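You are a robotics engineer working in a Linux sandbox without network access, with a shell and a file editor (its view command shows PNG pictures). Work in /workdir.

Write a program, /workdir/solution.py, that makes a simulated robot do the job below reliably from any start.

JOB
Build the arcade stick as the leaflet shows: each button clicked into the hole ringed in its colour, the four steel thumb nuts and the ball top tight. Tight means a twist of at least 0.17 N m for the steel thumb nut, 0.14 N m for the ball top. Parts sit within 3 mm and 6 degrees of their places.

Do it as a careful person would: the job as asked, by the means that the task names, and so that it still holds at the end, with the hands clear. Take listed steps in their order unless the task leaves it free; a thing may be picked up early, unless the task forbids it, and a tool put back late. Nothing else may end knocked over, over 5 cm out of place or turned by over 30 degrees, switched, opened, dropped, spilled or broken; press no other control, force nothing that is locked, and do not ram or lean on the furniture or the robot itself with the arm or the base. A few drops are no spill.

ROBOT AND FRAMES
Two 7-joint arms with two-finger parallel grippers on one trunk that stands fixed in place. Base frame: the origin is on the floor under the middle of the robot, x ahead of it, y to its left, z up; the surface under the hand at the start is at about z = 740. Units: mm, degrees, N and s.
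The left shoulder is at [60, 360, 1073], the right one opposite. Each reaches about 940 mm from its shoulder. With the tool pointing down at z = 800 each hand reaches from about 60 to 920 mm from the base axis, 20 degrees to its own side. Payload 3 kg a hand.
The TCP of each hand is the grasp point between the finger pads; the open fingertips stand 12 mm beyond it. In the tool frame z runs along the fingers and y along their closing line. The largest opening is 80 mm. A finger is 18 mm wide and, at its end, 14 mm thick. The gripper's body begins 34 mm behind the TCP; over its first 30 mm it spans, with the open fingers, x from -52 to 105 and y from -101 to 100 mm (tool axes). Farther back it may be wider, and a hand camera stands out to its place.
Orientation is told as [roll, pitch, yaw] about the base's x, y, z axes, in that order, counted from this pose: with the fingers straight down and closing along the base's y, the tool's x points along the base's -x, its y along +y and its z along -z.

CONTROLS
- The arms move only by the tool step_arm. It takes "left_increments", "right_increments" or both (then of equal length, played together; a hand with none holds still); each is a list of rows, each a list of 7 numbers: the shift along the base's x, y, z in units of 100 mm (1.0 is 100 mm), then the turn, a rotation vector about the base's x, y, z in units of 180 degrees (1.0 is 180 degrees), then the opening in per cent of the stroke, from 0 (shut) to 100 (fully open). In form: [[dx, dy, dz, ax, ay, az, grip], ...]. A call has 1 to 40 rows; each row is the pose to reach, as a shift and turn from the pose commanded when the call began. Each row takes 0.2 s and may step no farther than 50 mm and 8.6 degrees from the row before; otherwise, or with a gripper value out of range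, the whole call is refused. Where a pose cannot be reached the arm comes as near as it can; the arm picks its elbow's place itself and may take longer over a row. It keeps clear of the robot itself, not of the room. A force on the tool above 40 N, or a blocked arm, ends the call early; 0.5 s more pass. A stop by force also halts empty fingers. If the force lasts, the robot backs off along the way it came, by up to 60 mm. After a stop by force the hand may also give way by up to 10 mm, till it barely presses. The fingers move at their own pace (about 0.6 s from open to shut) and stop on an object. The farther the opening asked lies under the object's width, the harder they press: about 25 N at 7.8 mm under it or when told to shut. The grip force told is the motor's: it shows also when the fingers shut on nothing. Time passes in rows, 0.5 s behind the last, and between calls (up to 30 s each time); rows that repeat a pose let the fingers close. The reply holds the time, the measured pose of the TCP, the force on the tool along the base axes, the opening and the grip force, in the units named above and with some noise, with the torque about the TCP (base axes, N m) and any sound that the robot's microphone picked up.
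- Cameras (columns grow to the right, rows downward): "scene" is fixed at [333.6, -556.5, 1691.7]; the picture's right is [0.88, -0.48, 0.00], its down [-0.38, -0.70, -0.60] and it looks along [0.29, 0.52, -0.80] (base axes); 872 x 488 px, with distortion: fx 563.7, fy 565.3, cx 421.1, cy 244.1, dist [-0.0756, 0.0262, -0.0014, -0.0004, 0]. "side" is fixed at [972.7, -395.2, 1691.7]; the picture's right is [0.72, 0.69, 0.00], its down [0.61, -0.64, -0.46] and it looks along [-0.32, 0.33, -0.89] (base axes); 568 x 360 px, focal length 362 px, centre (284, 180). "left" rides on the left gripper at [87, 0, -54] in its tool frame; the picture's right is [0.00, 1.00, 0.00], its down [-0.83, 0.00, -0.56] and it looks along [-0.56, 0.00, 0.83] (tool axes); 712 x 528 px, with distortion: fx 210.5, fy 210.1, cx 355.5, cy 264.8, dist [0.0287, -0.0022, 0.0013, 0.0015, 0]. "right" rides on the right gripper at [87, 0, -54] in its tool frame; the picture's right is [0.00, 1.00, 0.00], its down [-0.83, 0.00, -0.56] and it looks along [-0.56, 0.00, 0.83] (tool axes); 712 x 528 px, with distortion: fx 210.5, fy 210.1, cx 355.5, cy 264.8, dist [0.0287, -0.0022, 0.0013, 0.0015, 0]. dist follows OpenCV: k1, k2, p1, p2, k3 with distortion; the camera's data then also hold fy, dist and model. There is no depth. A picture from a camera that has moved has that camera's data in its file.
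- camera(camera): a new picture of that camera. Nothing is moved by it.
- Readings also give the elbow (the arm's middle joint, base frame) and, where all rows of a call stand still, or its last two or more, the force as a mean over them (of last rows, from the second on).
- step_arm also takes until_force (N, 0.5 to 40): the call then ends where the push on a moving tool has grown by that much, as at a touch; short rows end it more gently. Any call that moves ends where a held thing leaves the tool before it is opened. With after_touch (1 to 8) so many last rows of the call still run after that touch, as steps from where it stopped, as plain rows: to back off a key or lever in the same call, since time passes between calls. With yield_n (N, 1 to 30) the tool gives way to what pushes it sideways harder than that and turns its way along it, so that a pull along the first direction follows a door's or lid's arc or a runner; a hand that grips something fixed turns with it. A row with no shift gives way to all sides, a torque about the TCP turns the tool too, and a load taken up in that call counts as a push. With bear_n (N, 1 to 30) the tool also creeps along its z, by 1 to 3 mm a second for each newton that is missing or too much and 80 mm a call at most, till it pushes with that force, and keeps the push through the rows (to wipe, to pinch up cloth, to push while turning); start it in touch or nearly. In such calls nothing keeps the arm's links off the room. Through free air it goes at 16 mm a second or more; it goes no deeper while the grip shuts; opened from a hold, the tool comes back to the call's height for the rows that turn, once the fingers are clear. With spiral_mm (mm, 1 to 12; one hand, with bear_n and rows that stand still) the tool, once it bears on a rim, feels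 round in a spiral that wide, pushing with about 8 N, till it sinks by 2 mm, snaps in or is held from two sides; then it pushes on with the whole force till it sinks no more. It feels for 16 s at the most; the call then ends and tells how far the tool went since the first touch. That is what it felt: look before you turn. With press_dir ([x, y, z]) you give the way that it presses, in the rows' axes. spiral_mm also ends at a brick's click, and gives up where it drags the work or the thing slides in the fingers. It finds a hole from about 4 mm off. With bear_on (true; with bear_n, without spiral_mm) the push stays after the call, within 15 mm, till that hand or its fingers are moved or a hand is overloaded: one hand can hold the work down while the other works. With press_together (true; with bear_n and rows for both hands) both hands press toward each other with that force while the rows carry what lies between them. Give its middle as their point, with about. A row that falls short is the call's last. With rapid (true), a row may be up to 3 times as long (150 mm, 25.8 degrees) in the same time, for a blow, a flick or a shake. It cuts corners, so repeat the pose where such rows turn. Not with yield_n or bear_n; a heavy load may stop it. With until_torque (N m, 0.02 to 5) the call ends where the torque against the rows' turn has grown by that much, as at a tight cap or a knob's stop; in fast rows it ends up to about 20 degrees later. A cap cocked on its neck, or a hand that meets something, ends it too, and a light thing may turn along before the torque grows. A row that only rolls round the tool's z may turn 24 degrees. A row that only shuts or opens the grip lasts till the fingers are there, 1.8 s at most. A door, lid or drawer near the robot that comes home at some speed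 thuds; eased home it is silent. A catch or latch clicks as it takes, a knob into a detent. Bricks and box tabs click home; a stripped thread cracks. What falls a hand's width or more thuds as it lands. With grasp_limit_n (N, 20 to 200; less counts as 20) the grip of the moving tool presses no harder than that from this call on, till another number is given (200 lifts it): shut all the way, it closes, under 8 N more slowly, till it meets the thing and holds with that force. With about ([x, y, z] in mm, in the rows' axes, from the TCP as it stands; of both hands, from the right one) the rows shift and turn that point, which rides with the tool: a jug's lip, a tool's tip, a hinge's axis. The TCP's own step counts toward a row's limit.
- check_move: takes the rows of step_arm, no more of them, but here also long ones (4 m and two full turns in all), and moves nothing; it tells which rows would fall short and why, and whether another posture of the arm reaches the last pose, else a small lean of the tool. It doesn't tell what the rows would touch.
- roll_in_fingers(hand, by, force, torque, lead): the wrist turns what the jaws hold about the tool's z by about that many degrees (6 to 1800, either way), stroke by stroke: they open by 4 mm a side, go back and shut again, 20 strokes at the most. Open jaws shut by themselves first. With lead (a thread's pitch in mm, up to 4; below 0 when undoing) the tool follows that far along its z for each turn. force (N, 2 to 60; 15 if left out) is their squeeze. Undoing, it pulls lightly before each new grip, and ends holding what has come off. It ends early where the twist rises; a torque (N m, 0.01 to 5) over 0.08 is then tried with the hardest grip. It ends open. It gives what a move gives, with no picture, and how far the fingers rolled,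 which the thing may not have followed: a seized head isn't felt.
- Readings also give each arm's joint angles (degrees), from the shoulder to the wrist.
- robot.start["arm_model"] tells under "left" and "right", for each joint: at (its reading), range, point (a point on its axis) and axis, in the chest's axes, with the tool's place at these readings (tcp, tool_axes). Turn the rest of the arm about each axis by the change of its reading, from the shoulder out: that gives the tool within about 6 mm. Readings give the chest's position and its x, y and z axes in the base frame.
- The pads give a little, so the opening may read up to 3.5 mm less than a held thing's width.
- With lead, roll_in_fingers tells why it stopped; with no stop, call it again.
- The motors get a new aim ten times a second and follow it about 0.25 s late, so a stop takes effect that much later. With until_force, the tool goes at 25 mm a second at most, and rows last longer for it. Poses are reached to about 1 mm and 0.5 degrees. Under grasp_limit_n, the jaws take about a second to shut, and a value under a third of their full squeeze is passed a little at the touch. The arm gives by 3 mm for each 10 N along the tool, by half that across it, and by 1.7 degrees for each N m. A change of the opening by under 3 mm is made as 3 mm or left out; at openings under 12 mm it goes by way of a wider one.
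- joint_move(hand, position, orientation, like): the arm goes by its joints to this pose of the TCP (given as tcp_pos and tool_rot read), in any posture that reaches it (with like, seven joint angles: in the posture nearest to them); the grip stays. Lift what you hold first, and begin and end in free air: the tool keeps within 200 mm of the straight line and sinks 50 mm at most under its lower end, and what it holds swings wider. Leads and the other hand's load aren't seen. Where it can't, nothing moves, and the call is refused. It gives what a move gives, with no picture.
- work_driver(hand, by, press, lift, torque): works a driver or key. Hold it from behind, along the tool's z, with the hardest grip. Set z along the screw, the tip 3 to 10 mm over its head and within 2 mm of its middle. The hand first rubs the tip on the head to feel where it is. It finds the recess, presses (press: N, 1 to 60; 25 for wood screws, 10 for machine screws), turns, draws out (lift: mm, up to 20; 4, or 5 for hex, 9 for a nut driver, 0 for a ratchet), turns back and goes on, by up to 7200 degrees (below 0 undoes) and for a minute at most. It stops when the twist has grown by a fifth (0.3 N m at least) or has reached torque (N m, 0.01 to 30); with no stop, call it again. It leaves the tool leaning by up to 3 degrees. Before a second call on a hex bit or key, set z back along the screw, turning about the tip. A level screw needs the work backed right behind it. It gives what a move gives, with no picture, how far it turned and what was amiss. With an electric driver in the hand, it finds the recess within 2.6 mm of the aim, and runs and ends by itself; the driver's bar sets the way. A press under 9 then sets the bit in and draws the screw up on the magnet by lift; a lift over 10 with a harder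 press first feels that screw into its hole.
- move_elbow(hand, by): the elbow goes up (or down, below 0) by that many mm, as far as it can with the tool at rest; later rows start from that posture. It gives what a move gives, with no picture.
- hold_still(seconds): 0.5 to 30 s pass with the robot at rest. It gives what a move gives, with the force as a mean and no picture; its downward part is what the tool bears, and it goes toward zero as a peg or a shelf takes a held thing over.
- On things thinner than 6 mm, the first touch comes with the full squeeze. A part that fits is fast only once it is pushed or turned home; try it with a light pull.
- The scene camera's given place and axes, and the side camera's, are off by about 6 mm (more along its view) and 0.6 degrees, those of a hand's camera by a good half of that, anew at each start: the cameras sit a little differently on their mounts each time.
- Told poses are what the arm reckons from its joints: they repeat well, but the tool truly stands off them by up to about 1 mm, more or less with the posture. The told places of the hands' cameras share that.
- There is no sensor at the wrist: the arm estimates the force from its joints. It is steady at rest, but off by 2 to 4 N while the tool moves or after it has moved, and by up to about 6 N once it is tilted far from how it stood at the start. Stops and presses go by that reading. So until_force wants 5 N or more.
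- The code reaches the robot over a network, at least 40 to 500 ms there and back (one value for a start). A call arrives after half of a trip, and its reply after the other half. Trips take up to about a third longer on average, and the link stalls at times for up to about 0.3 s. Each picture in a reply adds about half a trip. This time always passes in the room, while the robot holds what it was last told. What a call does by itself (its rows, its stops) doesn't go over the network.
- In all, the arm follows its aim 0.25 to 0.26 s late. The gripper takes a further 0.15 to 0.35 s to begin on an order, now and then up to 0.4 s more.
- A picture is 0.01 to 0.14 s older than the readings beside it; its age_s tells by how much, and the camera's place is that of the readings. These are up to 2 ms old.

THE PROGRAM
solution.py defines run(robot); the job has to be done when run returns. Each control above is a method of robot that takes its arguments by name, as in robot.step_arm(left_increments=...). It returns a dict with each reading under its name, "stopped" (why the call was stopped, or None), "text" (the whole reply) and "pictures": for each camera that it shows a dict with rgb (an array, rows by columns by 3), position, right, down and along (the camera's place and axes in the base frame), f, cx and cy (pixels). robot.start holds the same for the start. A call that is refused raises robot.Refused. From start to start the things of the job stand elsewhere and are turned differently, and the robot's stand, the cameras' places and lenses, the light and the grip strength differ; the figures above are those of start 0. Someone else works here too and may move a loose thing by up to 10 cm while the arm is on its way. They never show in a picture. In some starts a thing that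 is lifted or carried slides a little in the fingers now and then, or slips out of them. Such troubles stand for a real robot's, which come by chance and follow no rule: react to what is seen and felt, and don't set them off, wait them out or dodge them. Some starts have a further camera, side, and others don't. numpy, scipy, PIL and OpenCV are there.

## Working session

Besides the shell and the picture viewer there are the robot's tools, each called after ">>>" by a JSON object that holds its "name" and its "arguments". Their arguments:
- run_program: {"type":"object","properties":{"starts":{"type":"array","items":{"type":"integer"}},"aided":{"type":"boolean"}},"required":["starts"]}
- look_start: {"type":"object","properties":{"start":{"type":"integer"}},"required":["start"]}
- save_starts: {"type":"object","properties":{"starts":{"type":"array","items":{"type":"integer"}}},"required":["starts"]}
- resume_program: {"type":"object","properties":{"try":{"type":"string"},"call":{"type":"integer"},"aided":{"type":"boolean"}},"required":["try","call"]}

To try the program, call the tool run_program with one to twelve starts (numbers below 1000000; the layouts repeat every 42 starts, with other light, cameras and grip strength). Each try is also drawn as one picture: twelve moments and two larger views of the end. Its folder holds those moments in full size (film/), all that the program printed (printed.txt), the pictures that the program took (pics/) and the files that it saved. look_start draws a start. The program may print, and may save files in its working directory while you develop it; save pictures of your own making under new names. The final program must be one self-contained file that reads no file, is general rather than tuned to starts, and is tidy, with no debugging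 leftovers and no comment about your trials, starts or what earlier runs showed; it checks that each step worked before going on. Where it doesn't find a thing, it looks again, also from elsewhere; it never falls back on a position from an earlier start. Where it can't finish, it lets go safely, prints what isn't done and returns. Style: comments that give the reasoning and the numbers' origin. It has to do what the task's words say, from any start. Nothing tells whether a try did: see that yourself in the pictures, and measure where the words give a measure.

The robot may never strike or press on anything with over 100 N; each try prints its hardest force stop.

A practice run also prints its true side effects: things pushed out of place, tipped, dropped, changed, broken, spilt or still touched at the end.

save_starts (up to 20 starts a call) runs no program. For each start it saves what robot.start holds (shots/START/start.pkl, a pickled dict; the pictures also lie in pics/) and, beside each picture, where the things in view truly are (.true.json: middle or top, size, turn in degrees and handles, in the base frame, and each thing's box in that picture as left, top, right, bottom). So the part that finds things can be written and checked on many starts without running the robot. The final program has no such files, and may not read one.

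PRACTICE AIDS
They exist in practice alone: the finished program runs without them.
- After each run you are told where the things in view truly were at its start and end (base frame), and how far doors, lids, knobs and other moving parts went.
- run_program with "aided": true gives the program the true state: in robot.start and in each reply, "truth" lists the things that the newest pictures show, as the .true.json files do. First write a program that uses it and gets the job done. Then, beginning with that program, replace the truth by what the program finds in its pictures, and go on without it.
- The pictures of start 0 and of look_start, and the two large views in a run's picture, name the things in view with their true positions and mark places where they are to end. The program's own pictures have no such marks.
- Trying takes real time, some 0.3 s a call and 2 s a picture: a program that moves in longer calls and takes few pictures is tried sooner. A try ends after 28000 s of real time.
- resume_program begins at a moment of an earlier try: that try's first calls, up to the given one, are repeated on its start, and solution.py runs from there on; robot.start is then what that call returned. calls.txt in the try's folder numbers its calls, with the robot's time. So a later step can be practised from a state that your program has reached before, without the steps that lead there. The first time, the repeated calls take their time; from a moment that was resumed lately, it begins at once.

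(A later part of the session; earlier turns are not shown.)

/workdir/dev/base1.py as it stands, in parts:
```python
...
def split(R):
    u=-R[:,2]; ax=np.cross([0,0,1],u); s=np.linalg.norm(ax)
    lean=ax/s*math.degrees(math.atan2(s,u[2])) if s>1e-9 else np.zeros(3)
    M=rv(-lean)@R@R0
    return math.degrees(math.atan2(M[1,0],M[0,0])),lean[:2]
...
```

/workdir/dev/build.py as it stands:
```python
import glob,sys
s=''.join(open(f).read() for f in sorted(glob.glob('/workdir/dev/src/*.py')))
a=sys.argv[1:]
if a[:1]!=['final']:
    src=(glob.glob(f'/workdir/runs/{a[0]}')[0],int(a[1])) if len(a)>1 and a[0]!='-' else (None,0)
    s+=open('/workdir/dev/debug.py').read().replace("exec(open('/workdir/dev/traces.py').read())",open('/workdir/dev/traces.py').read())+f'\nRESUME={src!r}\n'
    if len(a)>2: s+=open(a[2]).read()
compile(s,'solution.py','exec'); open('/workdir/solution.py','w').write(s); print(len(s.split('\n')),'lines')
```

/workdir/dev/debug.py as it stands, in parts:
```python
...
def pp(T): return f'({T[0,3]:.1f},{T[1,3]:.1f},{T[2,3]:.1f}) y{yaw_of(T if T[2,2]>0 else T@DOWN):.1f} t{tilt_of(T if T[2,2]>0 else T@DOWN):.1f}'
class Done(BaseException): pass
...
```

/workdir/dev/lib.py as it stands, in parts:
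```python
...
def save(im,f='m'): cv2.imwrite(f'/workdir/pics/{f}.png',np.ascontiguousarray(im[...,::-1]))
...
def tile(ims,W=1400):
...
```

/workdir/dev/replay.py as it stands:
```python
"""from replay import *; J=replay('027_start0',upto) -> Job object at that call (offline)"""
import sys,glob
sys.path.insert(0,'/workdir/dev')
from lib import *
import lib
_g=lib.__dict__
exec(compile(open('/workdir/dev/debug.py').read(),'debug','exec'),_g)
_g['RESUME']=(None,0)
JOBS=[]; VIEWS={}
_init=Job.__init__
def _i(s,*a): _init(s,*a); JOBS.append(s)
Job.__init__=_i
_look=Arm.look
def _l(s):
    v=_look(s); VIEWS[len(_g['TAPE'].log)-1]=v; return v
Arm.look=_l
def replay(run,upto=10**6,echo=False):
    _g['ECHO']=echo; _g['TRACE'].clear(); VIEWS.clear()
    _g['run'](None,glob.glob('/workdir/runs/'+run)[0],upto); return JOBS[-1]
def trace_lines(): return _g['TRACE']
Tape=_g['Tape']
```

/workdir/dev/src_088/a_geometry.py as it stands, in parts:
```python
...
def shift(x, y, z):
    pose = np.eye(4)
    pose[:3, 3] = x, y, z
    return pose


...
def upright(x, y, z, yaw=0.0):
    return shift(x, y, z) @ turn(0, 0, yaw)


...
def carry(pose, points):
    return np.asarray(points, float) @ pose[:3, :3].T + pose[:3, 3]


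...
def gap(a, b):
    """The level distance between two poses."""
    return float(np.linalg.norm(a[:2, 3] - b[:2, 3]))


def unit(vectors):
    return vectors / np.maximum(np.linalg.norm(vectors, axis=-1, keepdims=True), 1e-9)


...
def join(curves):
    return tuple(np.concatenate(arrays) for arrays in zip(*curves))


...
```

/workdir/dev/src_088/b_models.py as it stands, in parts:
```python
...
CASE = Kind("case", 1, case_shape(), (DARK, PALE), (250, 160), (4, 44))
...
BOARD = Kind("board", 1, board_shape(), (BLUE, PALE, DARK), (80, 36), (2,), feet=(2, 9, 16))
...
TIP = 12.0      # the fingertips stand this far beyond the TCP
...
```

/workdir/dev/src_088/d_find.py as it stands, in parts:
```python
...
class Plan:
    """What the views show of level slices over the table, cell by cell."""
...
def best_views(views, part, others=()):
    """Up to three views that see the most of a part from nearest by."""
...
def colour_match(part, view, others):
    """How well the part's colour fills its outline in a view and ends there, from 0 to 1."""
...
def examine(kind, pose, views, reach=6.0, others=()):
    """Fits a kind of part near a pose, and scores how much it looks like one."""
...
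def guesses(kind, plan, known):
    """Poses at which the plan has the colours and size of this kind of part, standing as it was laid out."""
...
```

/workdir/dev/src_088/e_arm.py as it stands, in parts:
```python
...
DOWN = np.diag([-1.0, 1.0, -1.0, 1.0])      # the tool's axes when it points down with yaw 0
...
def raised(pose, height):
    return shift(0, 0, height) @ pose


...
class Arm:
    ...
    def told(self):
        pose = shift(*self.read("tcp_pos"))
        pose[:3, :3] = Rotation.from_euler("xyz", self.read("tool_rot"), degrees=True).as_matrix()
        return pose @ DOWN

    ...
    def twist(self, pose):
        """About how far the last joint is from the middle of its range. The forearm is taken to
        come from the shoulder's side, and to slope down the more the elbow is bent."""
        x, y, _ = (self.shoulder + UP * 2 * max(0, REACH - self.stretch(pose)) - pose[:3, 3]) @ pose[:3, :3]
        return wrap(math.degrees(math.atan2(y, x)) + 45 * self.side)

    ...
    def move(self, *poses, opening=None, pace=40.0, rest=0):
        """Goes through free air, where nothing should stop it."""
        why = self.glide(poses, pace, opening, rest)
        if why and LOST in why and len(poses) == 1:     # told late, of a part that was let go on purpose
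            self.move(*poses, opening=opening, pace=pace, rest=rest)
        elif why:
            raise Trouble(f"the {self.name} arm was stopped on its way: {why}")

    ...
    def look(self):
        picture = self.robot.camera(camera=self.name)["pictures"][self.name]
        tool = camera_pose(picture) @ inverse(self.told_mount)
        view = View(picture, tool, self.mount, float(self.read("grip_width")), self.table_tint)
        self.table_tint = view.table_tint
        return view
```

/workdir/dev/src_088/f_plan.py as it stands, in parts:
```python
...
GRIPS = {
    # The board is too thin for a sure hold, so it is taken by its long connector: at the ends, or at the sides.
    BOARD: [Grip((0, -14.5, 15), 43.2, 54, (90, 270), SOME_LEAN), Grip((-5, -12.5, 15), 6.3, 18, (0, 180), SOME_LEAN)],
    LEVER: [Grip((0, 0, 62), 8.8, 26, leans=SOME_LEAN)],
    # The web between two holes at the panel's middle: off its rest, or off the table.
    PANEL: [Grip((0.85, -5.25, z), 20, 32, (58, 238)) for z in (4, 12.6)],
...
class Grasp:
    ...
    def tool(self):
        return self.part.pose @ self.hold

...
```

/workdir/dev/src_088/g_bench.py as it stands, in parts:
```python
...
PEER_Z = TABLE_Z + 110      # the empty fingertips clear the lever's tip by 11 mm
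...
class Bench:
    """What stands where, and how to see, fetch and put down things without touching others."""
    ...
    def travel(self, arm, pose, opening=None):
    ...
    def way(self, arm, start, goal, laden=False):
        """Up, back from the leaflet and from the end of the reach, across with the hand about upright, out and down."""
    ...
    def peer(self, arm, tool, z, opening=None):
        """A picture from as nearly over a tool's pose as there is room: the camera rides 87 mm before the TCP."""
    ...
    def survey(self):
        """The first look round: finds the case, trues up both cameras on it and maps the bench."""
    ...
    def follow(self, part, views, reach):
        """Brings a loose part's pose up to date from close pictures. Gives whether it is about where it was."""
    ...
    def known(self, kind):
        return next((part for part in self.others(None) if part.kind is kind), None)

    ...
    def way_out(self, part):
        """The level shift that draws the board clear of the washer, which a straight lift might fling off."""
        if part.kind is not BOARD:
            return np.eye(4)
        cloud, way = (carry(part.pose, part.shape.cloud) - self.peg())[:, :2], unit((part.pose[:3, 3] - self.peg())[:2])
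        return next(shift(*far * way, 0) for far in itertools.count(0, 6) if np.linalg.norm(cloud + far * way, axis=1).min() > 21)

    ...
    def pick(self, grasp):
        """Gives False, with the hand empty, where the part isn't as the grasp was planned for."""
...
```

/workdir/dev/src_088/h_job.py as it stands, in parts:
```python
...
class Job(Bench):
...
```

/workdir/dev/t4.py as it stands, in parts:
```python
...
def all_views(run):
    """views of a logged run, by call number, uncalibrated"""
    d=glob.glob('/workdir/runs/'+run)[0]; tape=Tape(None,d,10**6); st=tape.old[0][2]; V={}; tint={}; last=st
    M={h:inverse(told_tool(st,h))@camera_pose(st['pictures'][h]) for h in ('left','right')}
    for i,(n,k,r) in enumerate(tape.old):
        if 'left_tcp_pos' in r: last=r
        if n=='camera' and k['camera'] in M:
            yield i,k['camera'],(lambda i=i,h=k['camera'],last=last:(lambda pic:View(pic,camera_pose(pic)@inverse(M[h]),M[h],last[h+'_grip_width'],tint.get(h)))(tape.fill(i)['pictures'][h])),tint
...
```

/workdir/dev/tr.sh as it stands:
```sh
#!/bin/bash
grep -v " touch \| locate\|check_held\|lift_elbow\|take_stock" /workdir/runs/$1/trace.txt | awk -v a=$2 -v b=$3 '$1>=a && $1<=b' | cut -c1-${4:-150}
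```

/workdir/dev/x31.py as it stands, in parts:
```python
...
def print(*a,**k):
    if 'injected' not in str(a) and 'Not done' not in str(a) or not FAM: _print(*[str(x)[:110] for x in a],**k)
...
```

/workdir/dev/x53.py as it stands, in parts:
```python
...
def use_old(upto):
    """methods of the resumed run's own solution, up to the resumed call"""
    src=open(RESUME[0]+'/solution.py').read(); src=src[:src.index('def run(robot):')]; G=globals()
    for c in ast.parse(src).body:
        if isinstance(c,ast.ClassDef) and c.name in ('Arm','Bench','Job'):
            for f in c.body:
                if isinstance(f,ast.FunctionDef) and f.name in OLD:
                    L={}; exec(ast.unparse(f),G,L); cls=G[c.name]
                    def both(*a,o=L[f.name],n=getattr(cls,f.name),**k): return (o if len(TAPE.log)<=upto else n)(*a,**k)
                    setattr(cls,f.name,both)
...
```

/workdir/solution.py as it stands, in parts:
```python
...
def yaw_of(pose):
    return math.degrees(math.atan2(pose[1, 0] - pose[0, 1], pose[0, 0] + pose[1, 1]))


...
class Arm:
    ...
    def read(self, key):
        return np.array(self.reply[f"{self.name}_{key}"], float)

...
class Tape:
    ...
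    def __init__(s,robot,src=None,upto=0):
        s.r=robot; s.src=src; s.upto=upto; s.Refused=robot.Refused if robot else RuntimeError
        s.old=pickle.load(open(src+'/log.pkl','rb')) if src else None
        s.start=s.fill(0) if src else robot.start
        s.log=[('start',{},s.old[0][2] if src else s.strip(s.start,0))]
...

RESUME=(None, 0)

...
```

View /workdir/pics/m.png

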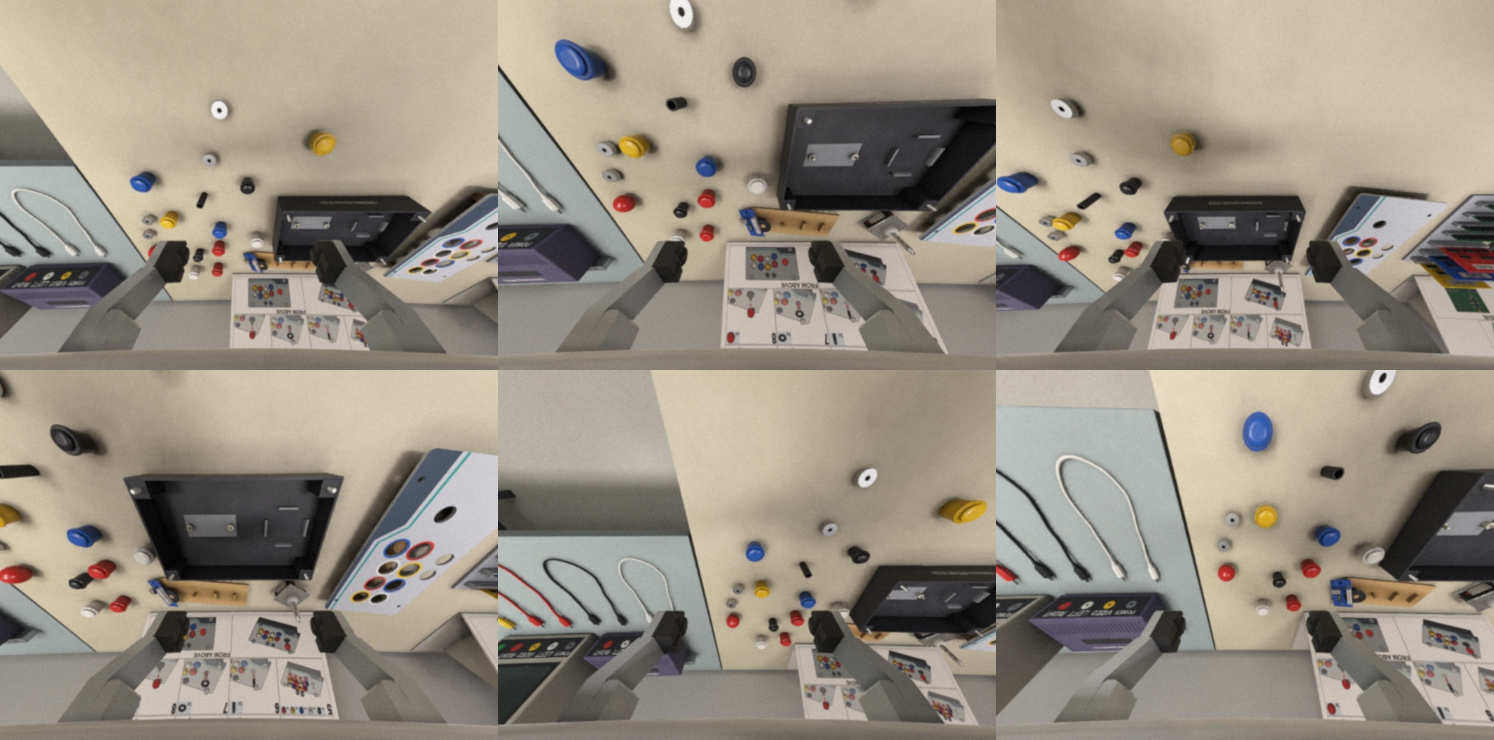

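```bash
cd /workdir/dev; python3 build.py; grep -n "def all_views" -A18 t4.py; cat > t80.py <<'EOF'
from t4 import *
V=[f() for i,h,f,tint in all_views(sys.argv[1]) if not tint.setdefault(h,None) or True][:6]
for n in (2,4,6):
    views=V[:n]; plan=Plan(views)
    for pose in guesses(CASE,plan,[]):
        p=examine(CASE,pose,views,14,[]); print(n,pp(pose),pp(p.pose),round(p.score,2),round(p.edges,2),[round(colour_match(p,v,[]),2) for v in best_views(views,p)])
pal=np.array([[200,180,140],[255,0,0],[255,255,0],[0,0,255],[30,30,30],[255,255,255],[160,90,20],[120,0,120]],np.uint8)
save(tile([cv2.resize(pal[v.colours],None,fx=0.7,fy=0.7) for v in V],1500)); print([v.table_tint for v in V])
EOF
python3 t80.py 089_start172
```

```text
2301 lines
2:def all_views(run):
3-    """views of a logged run, by call number, uncalibrated"""
4-    d=glob.glob('/workdir/runs/'+run)[0]; tape=Tape(None,d,10**6); st=tape.old[0][2]; V={}; tint={}; last=st
5-    M={h:inverse(told_tool(st,h))@camera_pose(st['pictures'][h]) for h in ('left','right')}
6-    for i,(n,k,r) in enumerate(tape.old):
7-        if 'left_tcp_pos' in r: last=r
8-        if n=='camera' and k['camera'] in M:
9-            yield i,k['camera'],(lambda i=i,h=k['camera'],last=last:(lambda pic:View(pic,camera_pose(pic)@inverse(M[h]),M[h],last[h+'_grip_width'],tint.get(h)))(tape.fill(i)['pictures'][h])),tint
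10-def survey_views(run,n=21):
11-    if run.startswith('025'): V,M=loadviews(glob.glob('/workdir/runs/'+run)[0])
12-    else:
13-        V=[]
14-        for i,h,f,tint in itertools.islice(all_views(run),n if run>'033' else 18):
15-            v=f(); tint[h]=v.table_tint; v.hand=h; v.call=i; V.append(v)
16-    case=find_parts([v for v in V if v.hand=='right'][:6],[CASE])[0]
17-    for h in ('left','right'): calibrate([v for v in V if v.hand==h][::-1],case.pose)
18-    return V,examine(CASE,case.pose,V)
19-if __name__=='__main__':
20-  ims=[]
2 (602.0,112.0,740.0) yaw 90.0 tilt 0.0 (601.8,103.8,740.6) yaw 90.4 tilt 0.0 0.28 0.33 [0.83, 0.84]
2 (602.0,112.0,740.0) yaw -90.0 tilt 0.0 (599.2,108.2,740.1) yaw -89.9 tilt 0.0 0.32 0.38 [0.85, 0.8]
2 (608.0,16.0,740.0) yaw 93.6 tilt 0.0 (591.9,18.0,739.9) yaw 93.4 tilt 0.0 0.11 0.22 [0.52, 0.45]
2 (608.0,16.0,740.0) yaw -86.4 tilt 0.0 (619.7,31.6,739.9) yaw -87.2 tilt 0.0 0.1 0.2 [0.53, 0.49]
2 (548.0,192.0,740.0) yaw 158.4 tilt 0.0 (564.5,184.7,739.9) yaw 160.5 tilt 0.0 0.08 0.18 [0.52, 0.38]
2 (548.0,192.0,740.0) yaw -21.6 tilt 0.0 (555.2,202.1,739.7) yaw -19.5 tilt 0.0 0.08 0.19 [0.5, 0.37]
4 (606.0,104.0,740.0) yaw 90.0 tilt 0.0 (601.4,105.2,741.6) yaw 90.2 tilt 0.1 0.29 0.35 [0.4, 0.85, 0.9]
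4 (606.0,104.0,740.0) yaw -90.0 tilt 0.0 (601.3,105.1,741.7) yaw -89.9 tilt 0.1 0.35 0.41 [0.4, 0.85, 0.92]
4 (608.0,8.0,740.0) yaw 93.6 tilt 0.0 (590.7,17.1,740.1) yaw 92.5 tilt 0.0 0.1 0.22 [0.51, 0.24, 0.45]
4 (608.0,8.0,740.0) yaw -86.4 tilt 0.0 (607.2,24.0,740.1) yaw -86.6 tilt 0.0 0.11 0.19 [0.33, 0.55, 0.68]
4 (634.0,196.0,740.0) yaw 28.8 tilt 0.0 (646.5,211.9,739.8) yaw 29.3 tilt 0.0 0.17 0.26 [0.22, 0.66, 0.66]
4 (634.0,196.0,740.0) yaw -151.2 tilt 0.0 (629.9,211.0,740.6) yaw -151.5 tilt 0.0 0.15 0.24 [0.19, 0.62, 0.66]
6 (604.0,108.0,740.0) yaw 90.0 tilt 0.0 (601.4,105.2,741.6) yaw 90.2 tilt 0.1 0.3 0.36 [0.4, 0.85, 0.9]
6 (604.0,108.0,740.0) yaw -90.0 tilt 0.0 (601.3,105.1,741.7) yaw -89.8 tilt 0.1 0.34 0.41 [0.4, 0.85, 0.92]
6 (606.0,12.0,740.0) yaw 90.0 tilt 0.0 (602.1,16.5,739.8) yaw 89.6 tilt 0.0 0.09 0.17 [0.58, 0.32, 0.52]
6 (606.0,12.0,740.0) yaw -90.0 tilt 0.0 (601.7,22.8,740.0) yaw -90.5 tilt 0.0 0.09 0.17 [0.31, 0.6, 0.62]
6 (638.0,198.0,740.0) yaw 28.8 tilt 0.0 (646.6,211.9,739.7) yaw 29.3 tilt 0.0 0.16 0.25 [0.22, 0.66, 0.65]
6 (638.0,198.0,740.0) yaw -151.2 tilt 0.0 (630.5,216.5,739.6) yaw -151.2 tilt 0.0 0.14 0.23 [0.19, 0.61, 0.65]
[array([ 0.07, -0.13], dtype=float32), array([ 0.07, -0.13], dtype=float32), array([ 0.07, -0.13], dtype=float32), array([0.02, 0.03], dtype=float32), array([ 0.06, -0.13], dtype=float32), array([ 0.07, -0.14], dtype=float32)]
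```

```bash
cd /workdir/dev; nproc; cat > t81.py <<'EOF'
from t4 import *
from multiprocessing import Pool
def one(run):
    try:
        V=[]
        for i,h,f,tint in itertools.islice(all_views(run),2):
            v=f(); tint[h]=v.table_tint; V.append(v)
        F=[examine(CASE,p,V,14) for p in guesses(CASE,Plan(V),[])]
        ok=lambda p:abs(p.pose[1,3]-100)<15
        g=lambda c:max([p.score for p in F if c(p)],default=0)
        return run,g(lambda p:ok(p) and yaw_of(p.pose)<0),g(lambda p:ok(p) and yaw_of(p.pose)>0),g(lambda p:not ok(p))
    except Exception as e: return run,9,9,repr(e)
if __name__=='__main__':
    seen={}
    for d in sorted(glob.glob('/workdir/runs/0[5-8]*')):
        n=os.path.basename(d)
        if os.path.exists(d+'/log.pkl') and 'RESUME=(None' in open(d+'/solution.py').read(): seen[n.split('start')[1]]=n
    R=sorted(Pool(4).map(one,list(seen.values())),key=lambda r:r[1]); print(len(R))
    for r in R[:10]: print(r)
    R=[r for r in R if r[1]<9]
    print('flip',sorted((round(r[1]-r[2],2),r[0]) for r in R)[:8]); print('ghost',sorted((round(r[3],2),r[0]) for r in R)[-4:])
EOF
OMP_NUM_THREADS=1 timeout 250 python3 t81.py
```

```text
2Traceback (most recent call last):
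  File "/workdir/dev/t81.py", line 16, in <module>
    n=os.path.basename(d)
      ^^
NameError: name 'os' is not defined. Did you forget to import 'os'?
```

```bash
cd /workdir/dev; sed -i 's/^from multiprocessing/import os\nfrom multiprocessing/; s/Pool(4)/Pool(2)/' t81.py; time OMP_NUM_THREADS=1 timeout 250 python3 t81.py
```

```text
85
('056_start57', 0, 0, np.float64(0.7320186296107422))
('056_start58', 0, 0, np.float64(0.7333835797707987))
('057_start2003', 0, 0, np.float64(0.5852419173330767))
('057_start2004', 0, np.float64(0.1451896142195292), np.float64(0.6664712712749058))
('057_start2013', 0, 0, np.float64(0.6367998867156908))
('057_start2016', 0, 0, np.float64(0.4084376476581869))
('058_start1002', 0, np.float64(0.08754124730633457), np.float64(0.4657069036031282))
('058_start1003', 0, 0, np.float64(0.6748508059845829))
('059_start4001', 0, 0, np.float64(0.7190376773770917))
('059_start5005', 0, 0, np.float64(0.7215098603274395))
flip [(np.float64(-0.2), '083_start125'), (np.float64(-0.16), '086_start134'), (np.float64(-0.16), '088_start152'), (np.float64(-0.15), '057_start2004'), (np.float64(-0.12), '074_start4004'), (np.float64(-0.12), '088_start153'), (np.float64(-0.1), '075_start106'), (np.float64(-0.09), '058_start1002')]
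ghost [(np.float64(0.74), '069_start6026'), (np.float64(0.74), '074_start3002'), (np.float64(0.74), '082_start1024'), (np.float64(0.76), '083_start124')]
real	1m16.999s
user	2m27.737s
sys	0m1.892s
```

```bash
cd /workdir/dev; python3 - <<'EOF'
s=open('t81.py').read()
s=s.replace("ok=lambda p:abs(p.pose[1,3]-100)<15","b=max(F,key=lambda p:p.score); ok=lambda p:gap(p.pose,b.pose)<20")
s=s.replace("return run,g(lambda p:ok(p) and yaw_of(p.pose)<0),g(lambda p:ok(p) and yaw_of(p.pose)>0),g(lambda p:not ok(p))","return (run,*[round(float(x),2) for x in (g(lambda p:ok(p) and yaw_of(p.pose)<0),g(lambda p:ok(p) and yaw_of(p.pose)>0),g(lambda p:not ok(p)))])")
open('t81.py','w').write(s)
EOF
(OMP_NUM_THREADS=1 timeout 250 python3 t81.py > t81.out 2>&1 &) ; cat ed.py; cat old.py; cat x53.py | tail -20
```

```text
def ed(f,*pairs):
    import glob
    p=glob.glob(f'/workdir/dev/src/{f}*.py')[0] if '.' not in f else '/workdir/dev/'+f; s=open(p).read()
    for a,b in zip(pairs[::2],pairs[1::2]):
        assert s.count(a)==1,(s.count(a),a[:70]); s=s.replace(a,b)
    open(p,'w').write(s)
import ast,textwrap
def use_old(upto):
    """methods of the resumed run's own solution, up to the resumed call"""
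    src=open(RESUME[0]+'/solution.py').read(); src=src[:src.index('def run(robot):')]; G=globals()
    for c in ast.parse(src).body:
        if isinstance(c,ast.ClassDef) and c.name in ('Arm','Bench','Job'):
            for f in c.body:
                if isinstance(f,ast.FunctionDef) and f.name in OLD:
                    L={}; exec(ast.unparse(f),G,L); cls=G[c.name]
                    def both(*a,o=L[f.name],n=getattr(cls,f.name),**k): return (o if len(TAPE.log)<=upto else n)(*a,**k)
                    setattr(cls,f.name,both)
import ast,textwrap
def use_old(upto):
    """methods of the resumed run's own solution, up to the resumed call"""
    src=open(RESUME[0]+'/solution.py').read(); src=src[:src.index('def run(robot):')]; G=globals()
    for c in ast.parse(src).body:
        if isinstance(c,ast.ClassDef) and c.name in ('Arm','Bench','Job'):
            for f in c.body:
                if isinstance(f,ast.FunctionDef) and f.name in OLD:
                    L={}; exec(ast.unparse(f),G,L); cls=G[c.name]
                    def both(*a,o=L[f.name],n=getattr(cls,f.name),**k): return (o if len(TAPE.log)<=upto else n)(*a,**k)
                    setattr(cls,f.name,both)
OLD=('settle',); use_old(RESUME[1])
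_ins=Job.insist
def ins(s,seat):
    if seat.kind.name.endswith('button'): raise Trouble('end of test')
    _ins(s,seat)
Job.insist=ins
```

```bash
cd /workdir/dev; cat > x61.py <<'EOF'

def TR(r):
    t=r.get('truth') or []; t=t['things'] if isinstance(t,dict) else t
    return ' '.join(f"{x['name'][:3]}{[round(c) for c in x['centre']]}t{x['tilt']}y{x['yaw']:.0f}" for x in t if 'centre' in x and any(w in x['name'] for w in ('board','washer')))
def rep(arm,tag):
    print(tag,round(arm.told()[2,3],1),arm.read('contact_force'),arm.read('grip_width'),TR(arm.reply))
V=int(os.getcwd().split('start')[-1])//42
Bench.is_wedged=lambda s,p:False
def exp(s):
    s.survey()
    b=s.known(BOARD); arm=s.arms[0]; way=s.way_out(b); out=unit(way[:3,3])
    if V in (0,2):
        hold=GRIPS[BOARD][0].hold(90,5); g=Grasp(0,arm,b,hold,43.2,54,True,np.eye(4))
        if abs(arm.twist(g.tool))>140: g.hold=GRIPS[BOARD][0].hold(270,-5)
        Bench.way_out=lambda s,p:np.eye(4)
        print(V,s.pick(g),pp(g.tool)); arm.look(); rep(arm,'picked')
    else:
        c=carry(b.pose,[-5,-7,10]); tool=upright(c[0],c[1],carry(b.pose,[0,-15.8,10])[2]+TIP,yaw_of(b.pose)+90)@DOWN
        s.follow(b,[s.peer(arm,tool,PEER_Z,0)],8); c=carry(b.pose,[-5,-7,10]); tool[:2,3]=c[:2]
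        s.travel(arm,raised(tool,12),0); arm.look(); arm.move(raised(tool,1),pace=2,rest=1); rep(arm,'over')
    first=arm.pose
    for d in (2,4,6,8,10):
        arm.move(raised(first,-d),pace=1,rest=2); rep(arm,f'down{d}')
        if arm.read('contact_force')[2]>12: break
    if V in (0,2):
        first=raised(arm.pose,2)
        arm.move(shift(*out*20)@first,pace=2.5,rest=2); rep(arm,'out')
    arm.move(raised(arm.pose,25),pace=6,rest=3); arm.look(); rep(arm,'up')
    raise Done('exp')
Job.build=exp
EOF
python3 build.py - 0 x61.py; ./tr.sh 089_start256 40 70 200;  grep touch ../runs/089_start{4,88,130,256,298}/trace.txt | cut -c1-200
```

```text
2331 lines
50 76s survey case (595.2,100.1,740.2) y-90.0 t0.1 mounts [ 85.18   2.36 -48.2 ][0.12 0.27 0.13] [ 87.24  -0.16 -55.83][ 0.08 -0.03 -0.22]
53 104s best_grasp board mounting=True right cost 6.0 w43.2 at (741.8,-66.6,769.8) y-67.9 t26.2 to (576.3,55.1,770.0) y-0.0 t5.0
56 110s follow (746.6,-72.8,750.1) y-158.3 t21.3 0.90 e0.90 True
58 113s follow (746.6,-72.8,750.1) y-158.3 t21.3 0.90 e0.90 True
63 120s pick [-15.06   0.21  14.99] [-4.07 -3.89 89.99] w43.0 f41.9
../runs/089_start4/trace.txt:61 112s touch left 0.4 (742.5,-66.7,769.2) y-68.0 t26.0 F[-0.3 -1.  -0.4]  
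../runs/089_start88/trace.txt:59 118s touch left -0.1 (742.4,-65.7,771.3) y-68.3 t26.4 F[-1.9 -0.9 -0.2]  
../runs/089_start130/trace.txt:60 115s touch left -0.2 (740.7,-64.5,770.7) y111.1 t12.4 F[ 0.2 -0.3  2.9]  
../runs/089_start256/trace.txt:61 118s touch left -0.1 (742.5,-66.8,769.3) y-67.9 t26.2 F[ 1.2 -2.9  0.2]  
../runs/089_start298/trace.txt:58 114s touch left -0.2 (723.5,-83.6,760.2) y61.4 t5.3 F[ 0.2 -0.7  0.1]  
```

>>> {"name": "run_program", "arguments": {"starts": [4,88,130,214], "aided": true}}

```text
start 4: the program ran to its end; ended at 122 s after 70 calls; force stops 0; side effects: as encoder is still touched; as washer is still touched; picture: runs/090_start4/film.png
truly, at the start (base frame, mm): lever unit middle [743.0, 206.0, 780.0], turned 146.0 degrees; encoder board middle [747.0, -74.0, 756.0], turned -159.0 degrees; shaft sleeve middle [513.0, -171.0, 757.0], turned 85.0 degrees; dust washer middle [745.0, -50.0, 760.0], turned -98.0 degrees; control panel middle [643.0, 378.0, 768.0], turned -8.0 degrees; steel thumb nut middle [434.0, -147.0, 746.0], turned 116.0 degrees; steel thumb nut middle [361.0, -121.0, 746.0], turned 143.0 degrees; steel thumb nut middle [625.0, -319.0, 746.0], turned 21.0 degrees; steel thumb nut middle [577.0, -302.0, 746.0], turned -159.0 degrees; red arcade button middle [673.0, -159.0, 755.0], turned 107.0 degrees; yellow arcade button middle [406.0, 27.0, 755.0], turned -38.0 degrees; blue arcade button middle [603.0, -148.0, 755.0], turned -77.0 degrees; white arcade button middle [788.0, -242.0, 755.0], turned 159.0 degrees; blue arcade button middle [474.0, -267.0, 755.0], turned -100.0 degrees; white arcade button middle [639.0, -64.0, 755.0], turned -89.0 degrees; red arcade button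 middle [774.0, -174.0, 755.0], turned -27.0 degrees
truly, at the end (base frame, mm): lever unit middle [743.0, 206.0, 780.0], turned 146.0 degrees; encoder board middle [748.0, -94.0, 774.0], turned -159.0 degrees; shaft sleeve middle [513.0, -171.0, 757.0], turned 85.0 degrees; dust washer middle [745.0, -70.0, 778.0], turned -98.0 degrees; control panel middle [643.0, 378.0, 768.0], turned -8.0 degrees; steel thumb nut middle [434.0, -147.0, 746.0], turned 116.0 degrees; steel thumb nut middle [361.0, -121.0, 746.0], turned 143.0 degrees; steel thumb nut middle [625.0, -319.0, 746.0], turned 21.0 degrees; steel thumb nut middle [577.0, -302.0, 746.0], turned -159.0 degrees; red arcade button middle [673.0, -159.0, 755.0], turned 107.0 degrees; yellow arcade button middle [406.0, 27.0, 755.0], turned -38.0 degrees; blue arcade button middle [603.0, -148.0, 755.0], turned -77.0 degrees; white arcade button middle [788.0, -242.0, 755.0], turned 159.0 degrees; blue arcade button middle [474.0, -267.0, 755.0], turned -100.0 degrees; white arcade button middle [639.0, -64.0, 755.0], turned -89.0 degrees; red arcade button middle [774.0, -174.0, 755.0], turned -27.0 degrees
0 True (742.3,-66.6,769.8) y-68.0 t26.4
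picked 769.5 [-0.8 -1.6 -2.1] 43.3 enc[746, -74, 756]t21y-159 dus[744, -51, 760]t17y-97
down2 769.3 [-1.1 -1.5  0.6] 43.3 enc[746, -74, 756]t21y-159 dus[744, -51, 760]t17y-97
down4 769.0 [-2.1 -2.3  3.9] 43.3 enc[747, -74, 756]t21y-159 dus[745, -51, 760]t18y-97
down6 769.1 [-3.5 -2.2  7.8] 43.3 enc[748, -74, 756]t21y-159 dus[745, -50, 759]t16y-97
down8 769.0 [-2.8 -2.5 11. ] 43.3 enc[748, -74, 756]t21y-159 dus[746, -50, 759]t17y-97
down10 768.6 [-3.2 -2.9 13.9] 43.3 enc[748, -74, 756]t21y-159 dus[746, -51, 760]t20y-98
out 768.2 [-2.8  4.3 11.3] 43.3 enc[749, -91, 755]t21y-159 dus[746, -67, 760]t20y-98
up 786.9 [-0.6 -1.9 -1.2] 43.3 enc[748, -94, 774]t21y-159 dus[745, -70, 778]t20y-98
calls 71 real 83 cpu 23

start 88: the program ran to its end; ended at 129 s after 69 calls; force stops 0; side effects: as encoder is still touched; as washer is still touched; picture: runs/090_start88/film.png
truly, at the start (base frame, mm): lever unit middle [743.0, 206.0, 780.0], turned 146.0 degrees; encoder board middle [747.0, -74.0, 756.0], turned -159.0 degrees; shaft sleeve middle [513.0, -171.0, 757.0], turned 85.0 degrees; dust washer middle [745.0, -50.0, 760.0], turned -98.0 degrees; control panel middle [643.0, 378.0, 768.0], turned -8.0 degrees; steel thumb nut middle [434.0, -147.0, 746.0], turned 116.0 degrees; steel thumb nut middle [361.0, -121.0, 746.0], turned 143.0 degrees; steel thumb nut middle [625.0, -319.0, 746.0], turned 21.0 degrees; steel thumb nut middle [577.0, -302.0, 746.0], turned -159.0 degrees; red arcade button middle [673.0, -159.0, 755.0], turned 107.0 degrees; yellow arcade button middle [406.0, 27.0, 755.0], turned -38.0 degrees; blue arcade button middle [603.0, -148.0, 755.0], turned -77.0 degrees; white arcade button middle [788.0, -242.0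, 755.0], turned 159.0 degrees; blue arcade button middle [474.0, -267.0, 755.0], turned -100.0 degrees; white arcade button middle [639.0, -64.0, 755.0], turned -89.0 degrees; red arcade button middle [774.0, -174.0, 755.0], turned -27.0 degrees
truly, at the end (base frame, mm): lever unit middle [743.0, 206.0, 780.0], turned 146.0 degrees; encoder board middle [747.0, -95.0, 773.0], turned -160.0 degrees; shaft sleeve middle [513.0, -171.0, 757.0], turned 85.0 degrees; dust washer middle [745.0, -70.0, 778.0], turned -97.0 degrees; control panel middle [643.0, 378.0, 768.0], turned -8.0 degrees; steel thumb nut middle [434.0, -147.0, 746.0], turned 116.0 degrees; steel thumb nut middle [361.0, -121.0, 746.0], turned 143.0 degrees; steel thumb nut middle [625.0, -319.0, 746.0], turned 21.0 degrees; steel thumb nut middle [577.0, -302.0, 746.0], turned -159.0 degrees; red arcade button middle [673.0, -159.0, 755.0], turned 107.0 degrees; yellow arcade button middle [406.0, 27.0, 755.0], turned -38.0 degrees; blue arcade button middle [603.0, -148.0, 755.0], turned -77.0 degrees; white arcade button middle [788.0, -242.0, 755.0], turned 159.0 degrees; blue arcade button middle [474.0, -267.0, 755.0], turned -100.0 degrees; white arcade button middle [639.0, -64.0, 755.0], turned -89.0 degrees; red arcade button middle [774.0, -174.0, 755.0], turned -27.0 degrees
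2 True (742.0,-66.0,771.4) y-68.0 t26.8
picked 771.9 [-1.5  2.4 -3.2] 43.2 enc[745, -74, 756]t21y-160 dus[743, -51, 760]t17y-98
down2 771.6 [-2.6  2.1  0.6] 43.2 enc[746, -75, 756]t21y-160 dus[744, -51, 760]t18y-98
down4 771.5 [-1.9  2.4  3.7] 43.2 enc[747, -75, 756]t21y-160 dus[745, -51, 760]t18y-98
down6 771.4 [-2.9  1.8  7. ] 43.2 enc[747, -75, 756]t21y-160 dus[745, -51, 759]t17y-98
down8 771.3 [-3.   3.1  9. ] 43.2 enc[747, -75, 756]t21y-160 dus[745, -50, 759]t18y-98
down10 771.3 [-2.7  2.3 13.1] 43.2 enc[748, -75, 756]t21y-160 dus[746, -50, 759]t18y-98
out 770.7 [-0.9  6.7 10.9] 43.2 enc[748, -91, 755]t21y-160 dus[746, -67, 760]t21y-97
up 788.7 [-0.9 -0.1 -3.4] 43.2 enc[747, -95, 773]t21y-160 dus[745, -70, 778]t21y-97
calls 70 real 86 cpu 23

start 130: the program ran to its end; ended at 156 s after 90 calls; force stops 0; side effects: none; picture: runs/090_start130/film.png
truly, at the start (base frame, mm): lever unit middle [743.0, 206.0, 780.0], turned 146.0 degrees; encoder board middle [747.0, -74.0, 756.0], turned -159.0 degrees; shaft sleeve middle [513.0, -171.0, 757.0], turned 85.0 degrees; dust washer middle [745.0, -50.0, 760.0], turned -98.0 degrees; control panel middle [643.0, 378.0, 768.0], turned -8.0 degrees; steel thumb nut middle [434.0, -147.0, 746.0], turned 116.0 degrees; steel thumb nut middle [361.0, -121.0, 746.0], turned 143.0 degrees; steel thumb nut middle [625.0, -319.0, 746.0], turned 21.0 degrees; steel thumb nut middle [577.0, -302.0, 746.0], turned -159.0 degrees; red arcade button middle [673.0, -159.0, 755.0], turned 107.0 degrees; yellow arcade button middle [406.0, 27.0, 755.0], turned -38.0 degrees; blue arcade button middle [603.0, -148.0, 755.0], turned -77.0 degrees; white arcade button middle [788.0, -242.0, 755.0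], turned 159.0 degrees; blue arcade button middle [474.0, -267.0, 755.0], turned -100.0 degrees; white arcade button middle [639.0, -64.0, 755.0], turned -89.0 degrees; red arcade button middle [774.0, -174.0, 755.0], turned -27.0 degrees
truly, at the end (base frame, mm): lever unit middle [740.0, 176.0, 780.0], turned 146.0 degrees; encoder board middle [753.0, -91.0, 750.0], turned -175.0 degrees; shaft sleeve middle [513.0, -171.0, 757.0], turned 85.0 degrees; dust washer middle [745.0, -52.0, 758.0], turned -94.0 degrees; control panel middle [643.0, 378.0, 768.0], turned -8.0 degrees; steel thumb nut middle [434.0, -147.0, 746.0], turned 116.0 degrees; steel thumb nut middle [361.0, -121.0, 746.0], turned 143.0 degrees; steel thumb nut middle [625.0, -319.0, 746.0], turned 21.0 degrees; steel thumb nut middle [577.0, -302.0, 746.0], turned -159.0 degrees; red arcade button middle [673.0, -159.0, 755.0], turned 107.0 degrees; yellow arcade button middle [406.0, 27.0, 755.0], turned -38.0 degrees; blue arcade button middle [603.0, -148.0, 755.0], turned -77.0 degrees; white arcade button middle [788.0, -242.0, 755.0], turned 159.0 degrees; blue arcade button middle [474.0, -267.0, 755.0], turned -100.0 degrees; white arcade button middle [639.0, -64.0, 755.0], turned -89.0 degrees; red arcade button middle [774.0, -174.0, 755.0], turned -27.0 degrees
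over 778.7 [-0.2  0.   5.3] 0.0 enc[747, -74, 758]t19y-158 dus[744, -51, 760]t18y-98
down2 776.2 [-0.5  1.7  2.1] 0.0 enc[753, -91, 750]t9y-175 dus[745, -52, 758]t38y-94
down4 774.3 [-0.4  1.7  1.9] 0.0 enc[753, -91, 750]t9y-175 dus[745, -52, 758]t38y-94
down6 772.1 [-0.3  2.1  1.8] 0.0 enc[753, -91, 750]t9y-175 dus[745, -52, 758]t38y-94
down8 769.7 [-0.4  1.5  2.2] 0.0 enc[753, -91, 750]t9y-175 dus[745, -52, 758]t38y-94
down10 768.7 [-0.5  1.8  4.4] 0.0 enc[753, -91, 750]t9y-175 dus[745, -52, 758]t38y-94
up 792.7 [-0.5  1.   1.8] 0.0 enc[753, -91, 750]t9y-175 dus[745, -52, 758]t38y-94
calls 91 real 94 cpu 25

start 214: the program ran to its end; ended at 120 s after 64 calls; force stops 0; side effects: none; picture: runs/090_start214/film.png
truly, at the start (base frame, mm): lever unit middle [743.0, 206.0, 780.0], turned 146.0 degrees; encoder board middle [747.0, -74.0, 756.0], turned -159.0 degrees; shaft sleeve middle [513.0, -171.0, 757.0], turned 85.0 degrees; dust washer middle [745.0, -51.0, 760.0], turned -98.0 degrees; control panel middle [643.0, 378.0, 768.0], turned -8.0 degrees; steel thumb nut middle [434.0, -147.0, 746.0], turned 116.0 degrees; steel thumb nut middle [361.0, -122.0, 746.0], turned 143.0 degrees; steel thumb nut middle [625.0, -320.0, 746.0], turned 21.0 degrees; steel thumb nut middle [577.0, -302.0, 746.0], turned -159.0 degrees; red arcade button middle [673.0, -159.0, 755.0], turned 107.0 degrees; yellow arcade button middle [406.0, 27.0, 755.0], turned -38.0 degrees; blue arcade button middle [603.0, -148.0, 755.0], turned -77.0 degrees; white arcade button middle [788.0, -242.0, 755.0], turned 159.0 degrees; blue arcade button middle [473.0, -267.0, 755.0], turned -100.0 degrees; white arcade button middle [639.0, -64.0, 755.0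], turned -89.0 degrees; red arcade button middle [774.0, -174.0, 755.0], turned -27.0 degrees
truly, at the end (base frame, mm): lever unit middle [743.0, 206.0, 780.0], turned 146.0 degrees; encoder board middle [754.0, -94.0, 749.0], turned 176.0 degrees; shaft sleeve middle [513.0, -171.0, 757.0], turned 85.0 degrees; dust washer middle [745.0, -53.0, 758.0], turned -97.0 degrees; control panel middle [643.0, 378.0, 768.0], turned -8.0 degrees; steel thumb nut middle [434.0, -147.0, 746.0], turned 116.0 degrees; steel thumb nut middle [361.0, -122.0, 746.0], turned 143.0 degrees; steel thumb nut middle [625.0, -320.0, 746.0], turned 21.0 degrees; steel thumb nut middle [577.0, -302.0, 746.0], turned -159.0 degrees; red arcade button middle [673.0, -159.0, 755.0], turned 107.0 degrees; yellow arcade button middle [406.0, 27.0, 755.0], turned -38.0 degrees; blue arcade button middle [603.0, -148.0, 755.0], turned -77.0 degrees; white arcade button middle [788.0, -242.0, 755.0], turned 159.0 degrees; blue arcade button middle [473.0, -267.0, 755.0], turned -100.0 degrees; white arcade button middle [639.0, -64.0, 755.0], turned -89.0 degrees; red arcade button middle [774.0, -174.0, 755.0], turned -27.0 degrees
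over 780.7 [-3.1 -2.3  8. ] 0.0 enc[747, -76, 760]t18y-158 dus[745, -51, 761]t32y-100
down2 775.4 [-0.7  0.5 -0.6] 0.0 enc[754, -94, 749]t11y176 dus[745, -53, 758]t38y-97
down4 773.4 [ 0.6  2.2 -1.4] 0.0 enc[754, -94, 749]t11y176 dus[745, -53, 758]t38y-97
down6 771.4 [ 0.7  1.9 -1.8] 0.0 enc[754, -94, 749]t11y176 dus[745, -53, 758]t38y-97
down8 769.8 [ 0.2  1.3 -1.5] 0.0 enc[754, -94, 749]t11y176 dus[745, -53, 758]t38y-97
down10 768.3 [0.3 0.3 0. ] 0.0 enc[754, -93, 749]t10y176 dus[745, -53, 758]t38y-97
up 792.7 [-0.3 -1.9 -2.4] 0.0 enc[754, -94, 749]t11y176 dus[745, -53, 758]t38y-97
calls 65 real 82 cpu 23
```

```bash
cd /workdir/dev; cat t81.out
```

```text
85
('089_start172', 0.32, 0.28, 0.11)
('075_start112', 0.39, 0.3, 0.16)
('057_start2016', 0.41, 0.35, 0.13)
('057_start2025', 0.41, 0.29, 0.2)
('057_start2002', 0.45, 0.33, 0.2)
('083_start122', 0.45, 0.3, 0.13)
('086_start138', 0.46, 0.31, 0.16)
('088_start155', 0.46, 0.38, 0.17)
('058_start1002', 0.47, 0.37, 0.13)
('081_start117', 0.47, 0.34, 0.13)
flip [(0.04, '089_start172'), (0.06, '057_start2016'), (0.08, '088_start155'), (0.09, '075_start112'), (0.1, '058_start1002'), (0.1, '089_start256'), (0.12, '057_start2002'), (0.12, '057_start2025')]
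ghost [(0.22, '083_start128'), (0.23, '058_start1010'), (0.23, '083_start123'), (0.26, '089_start256')]
```

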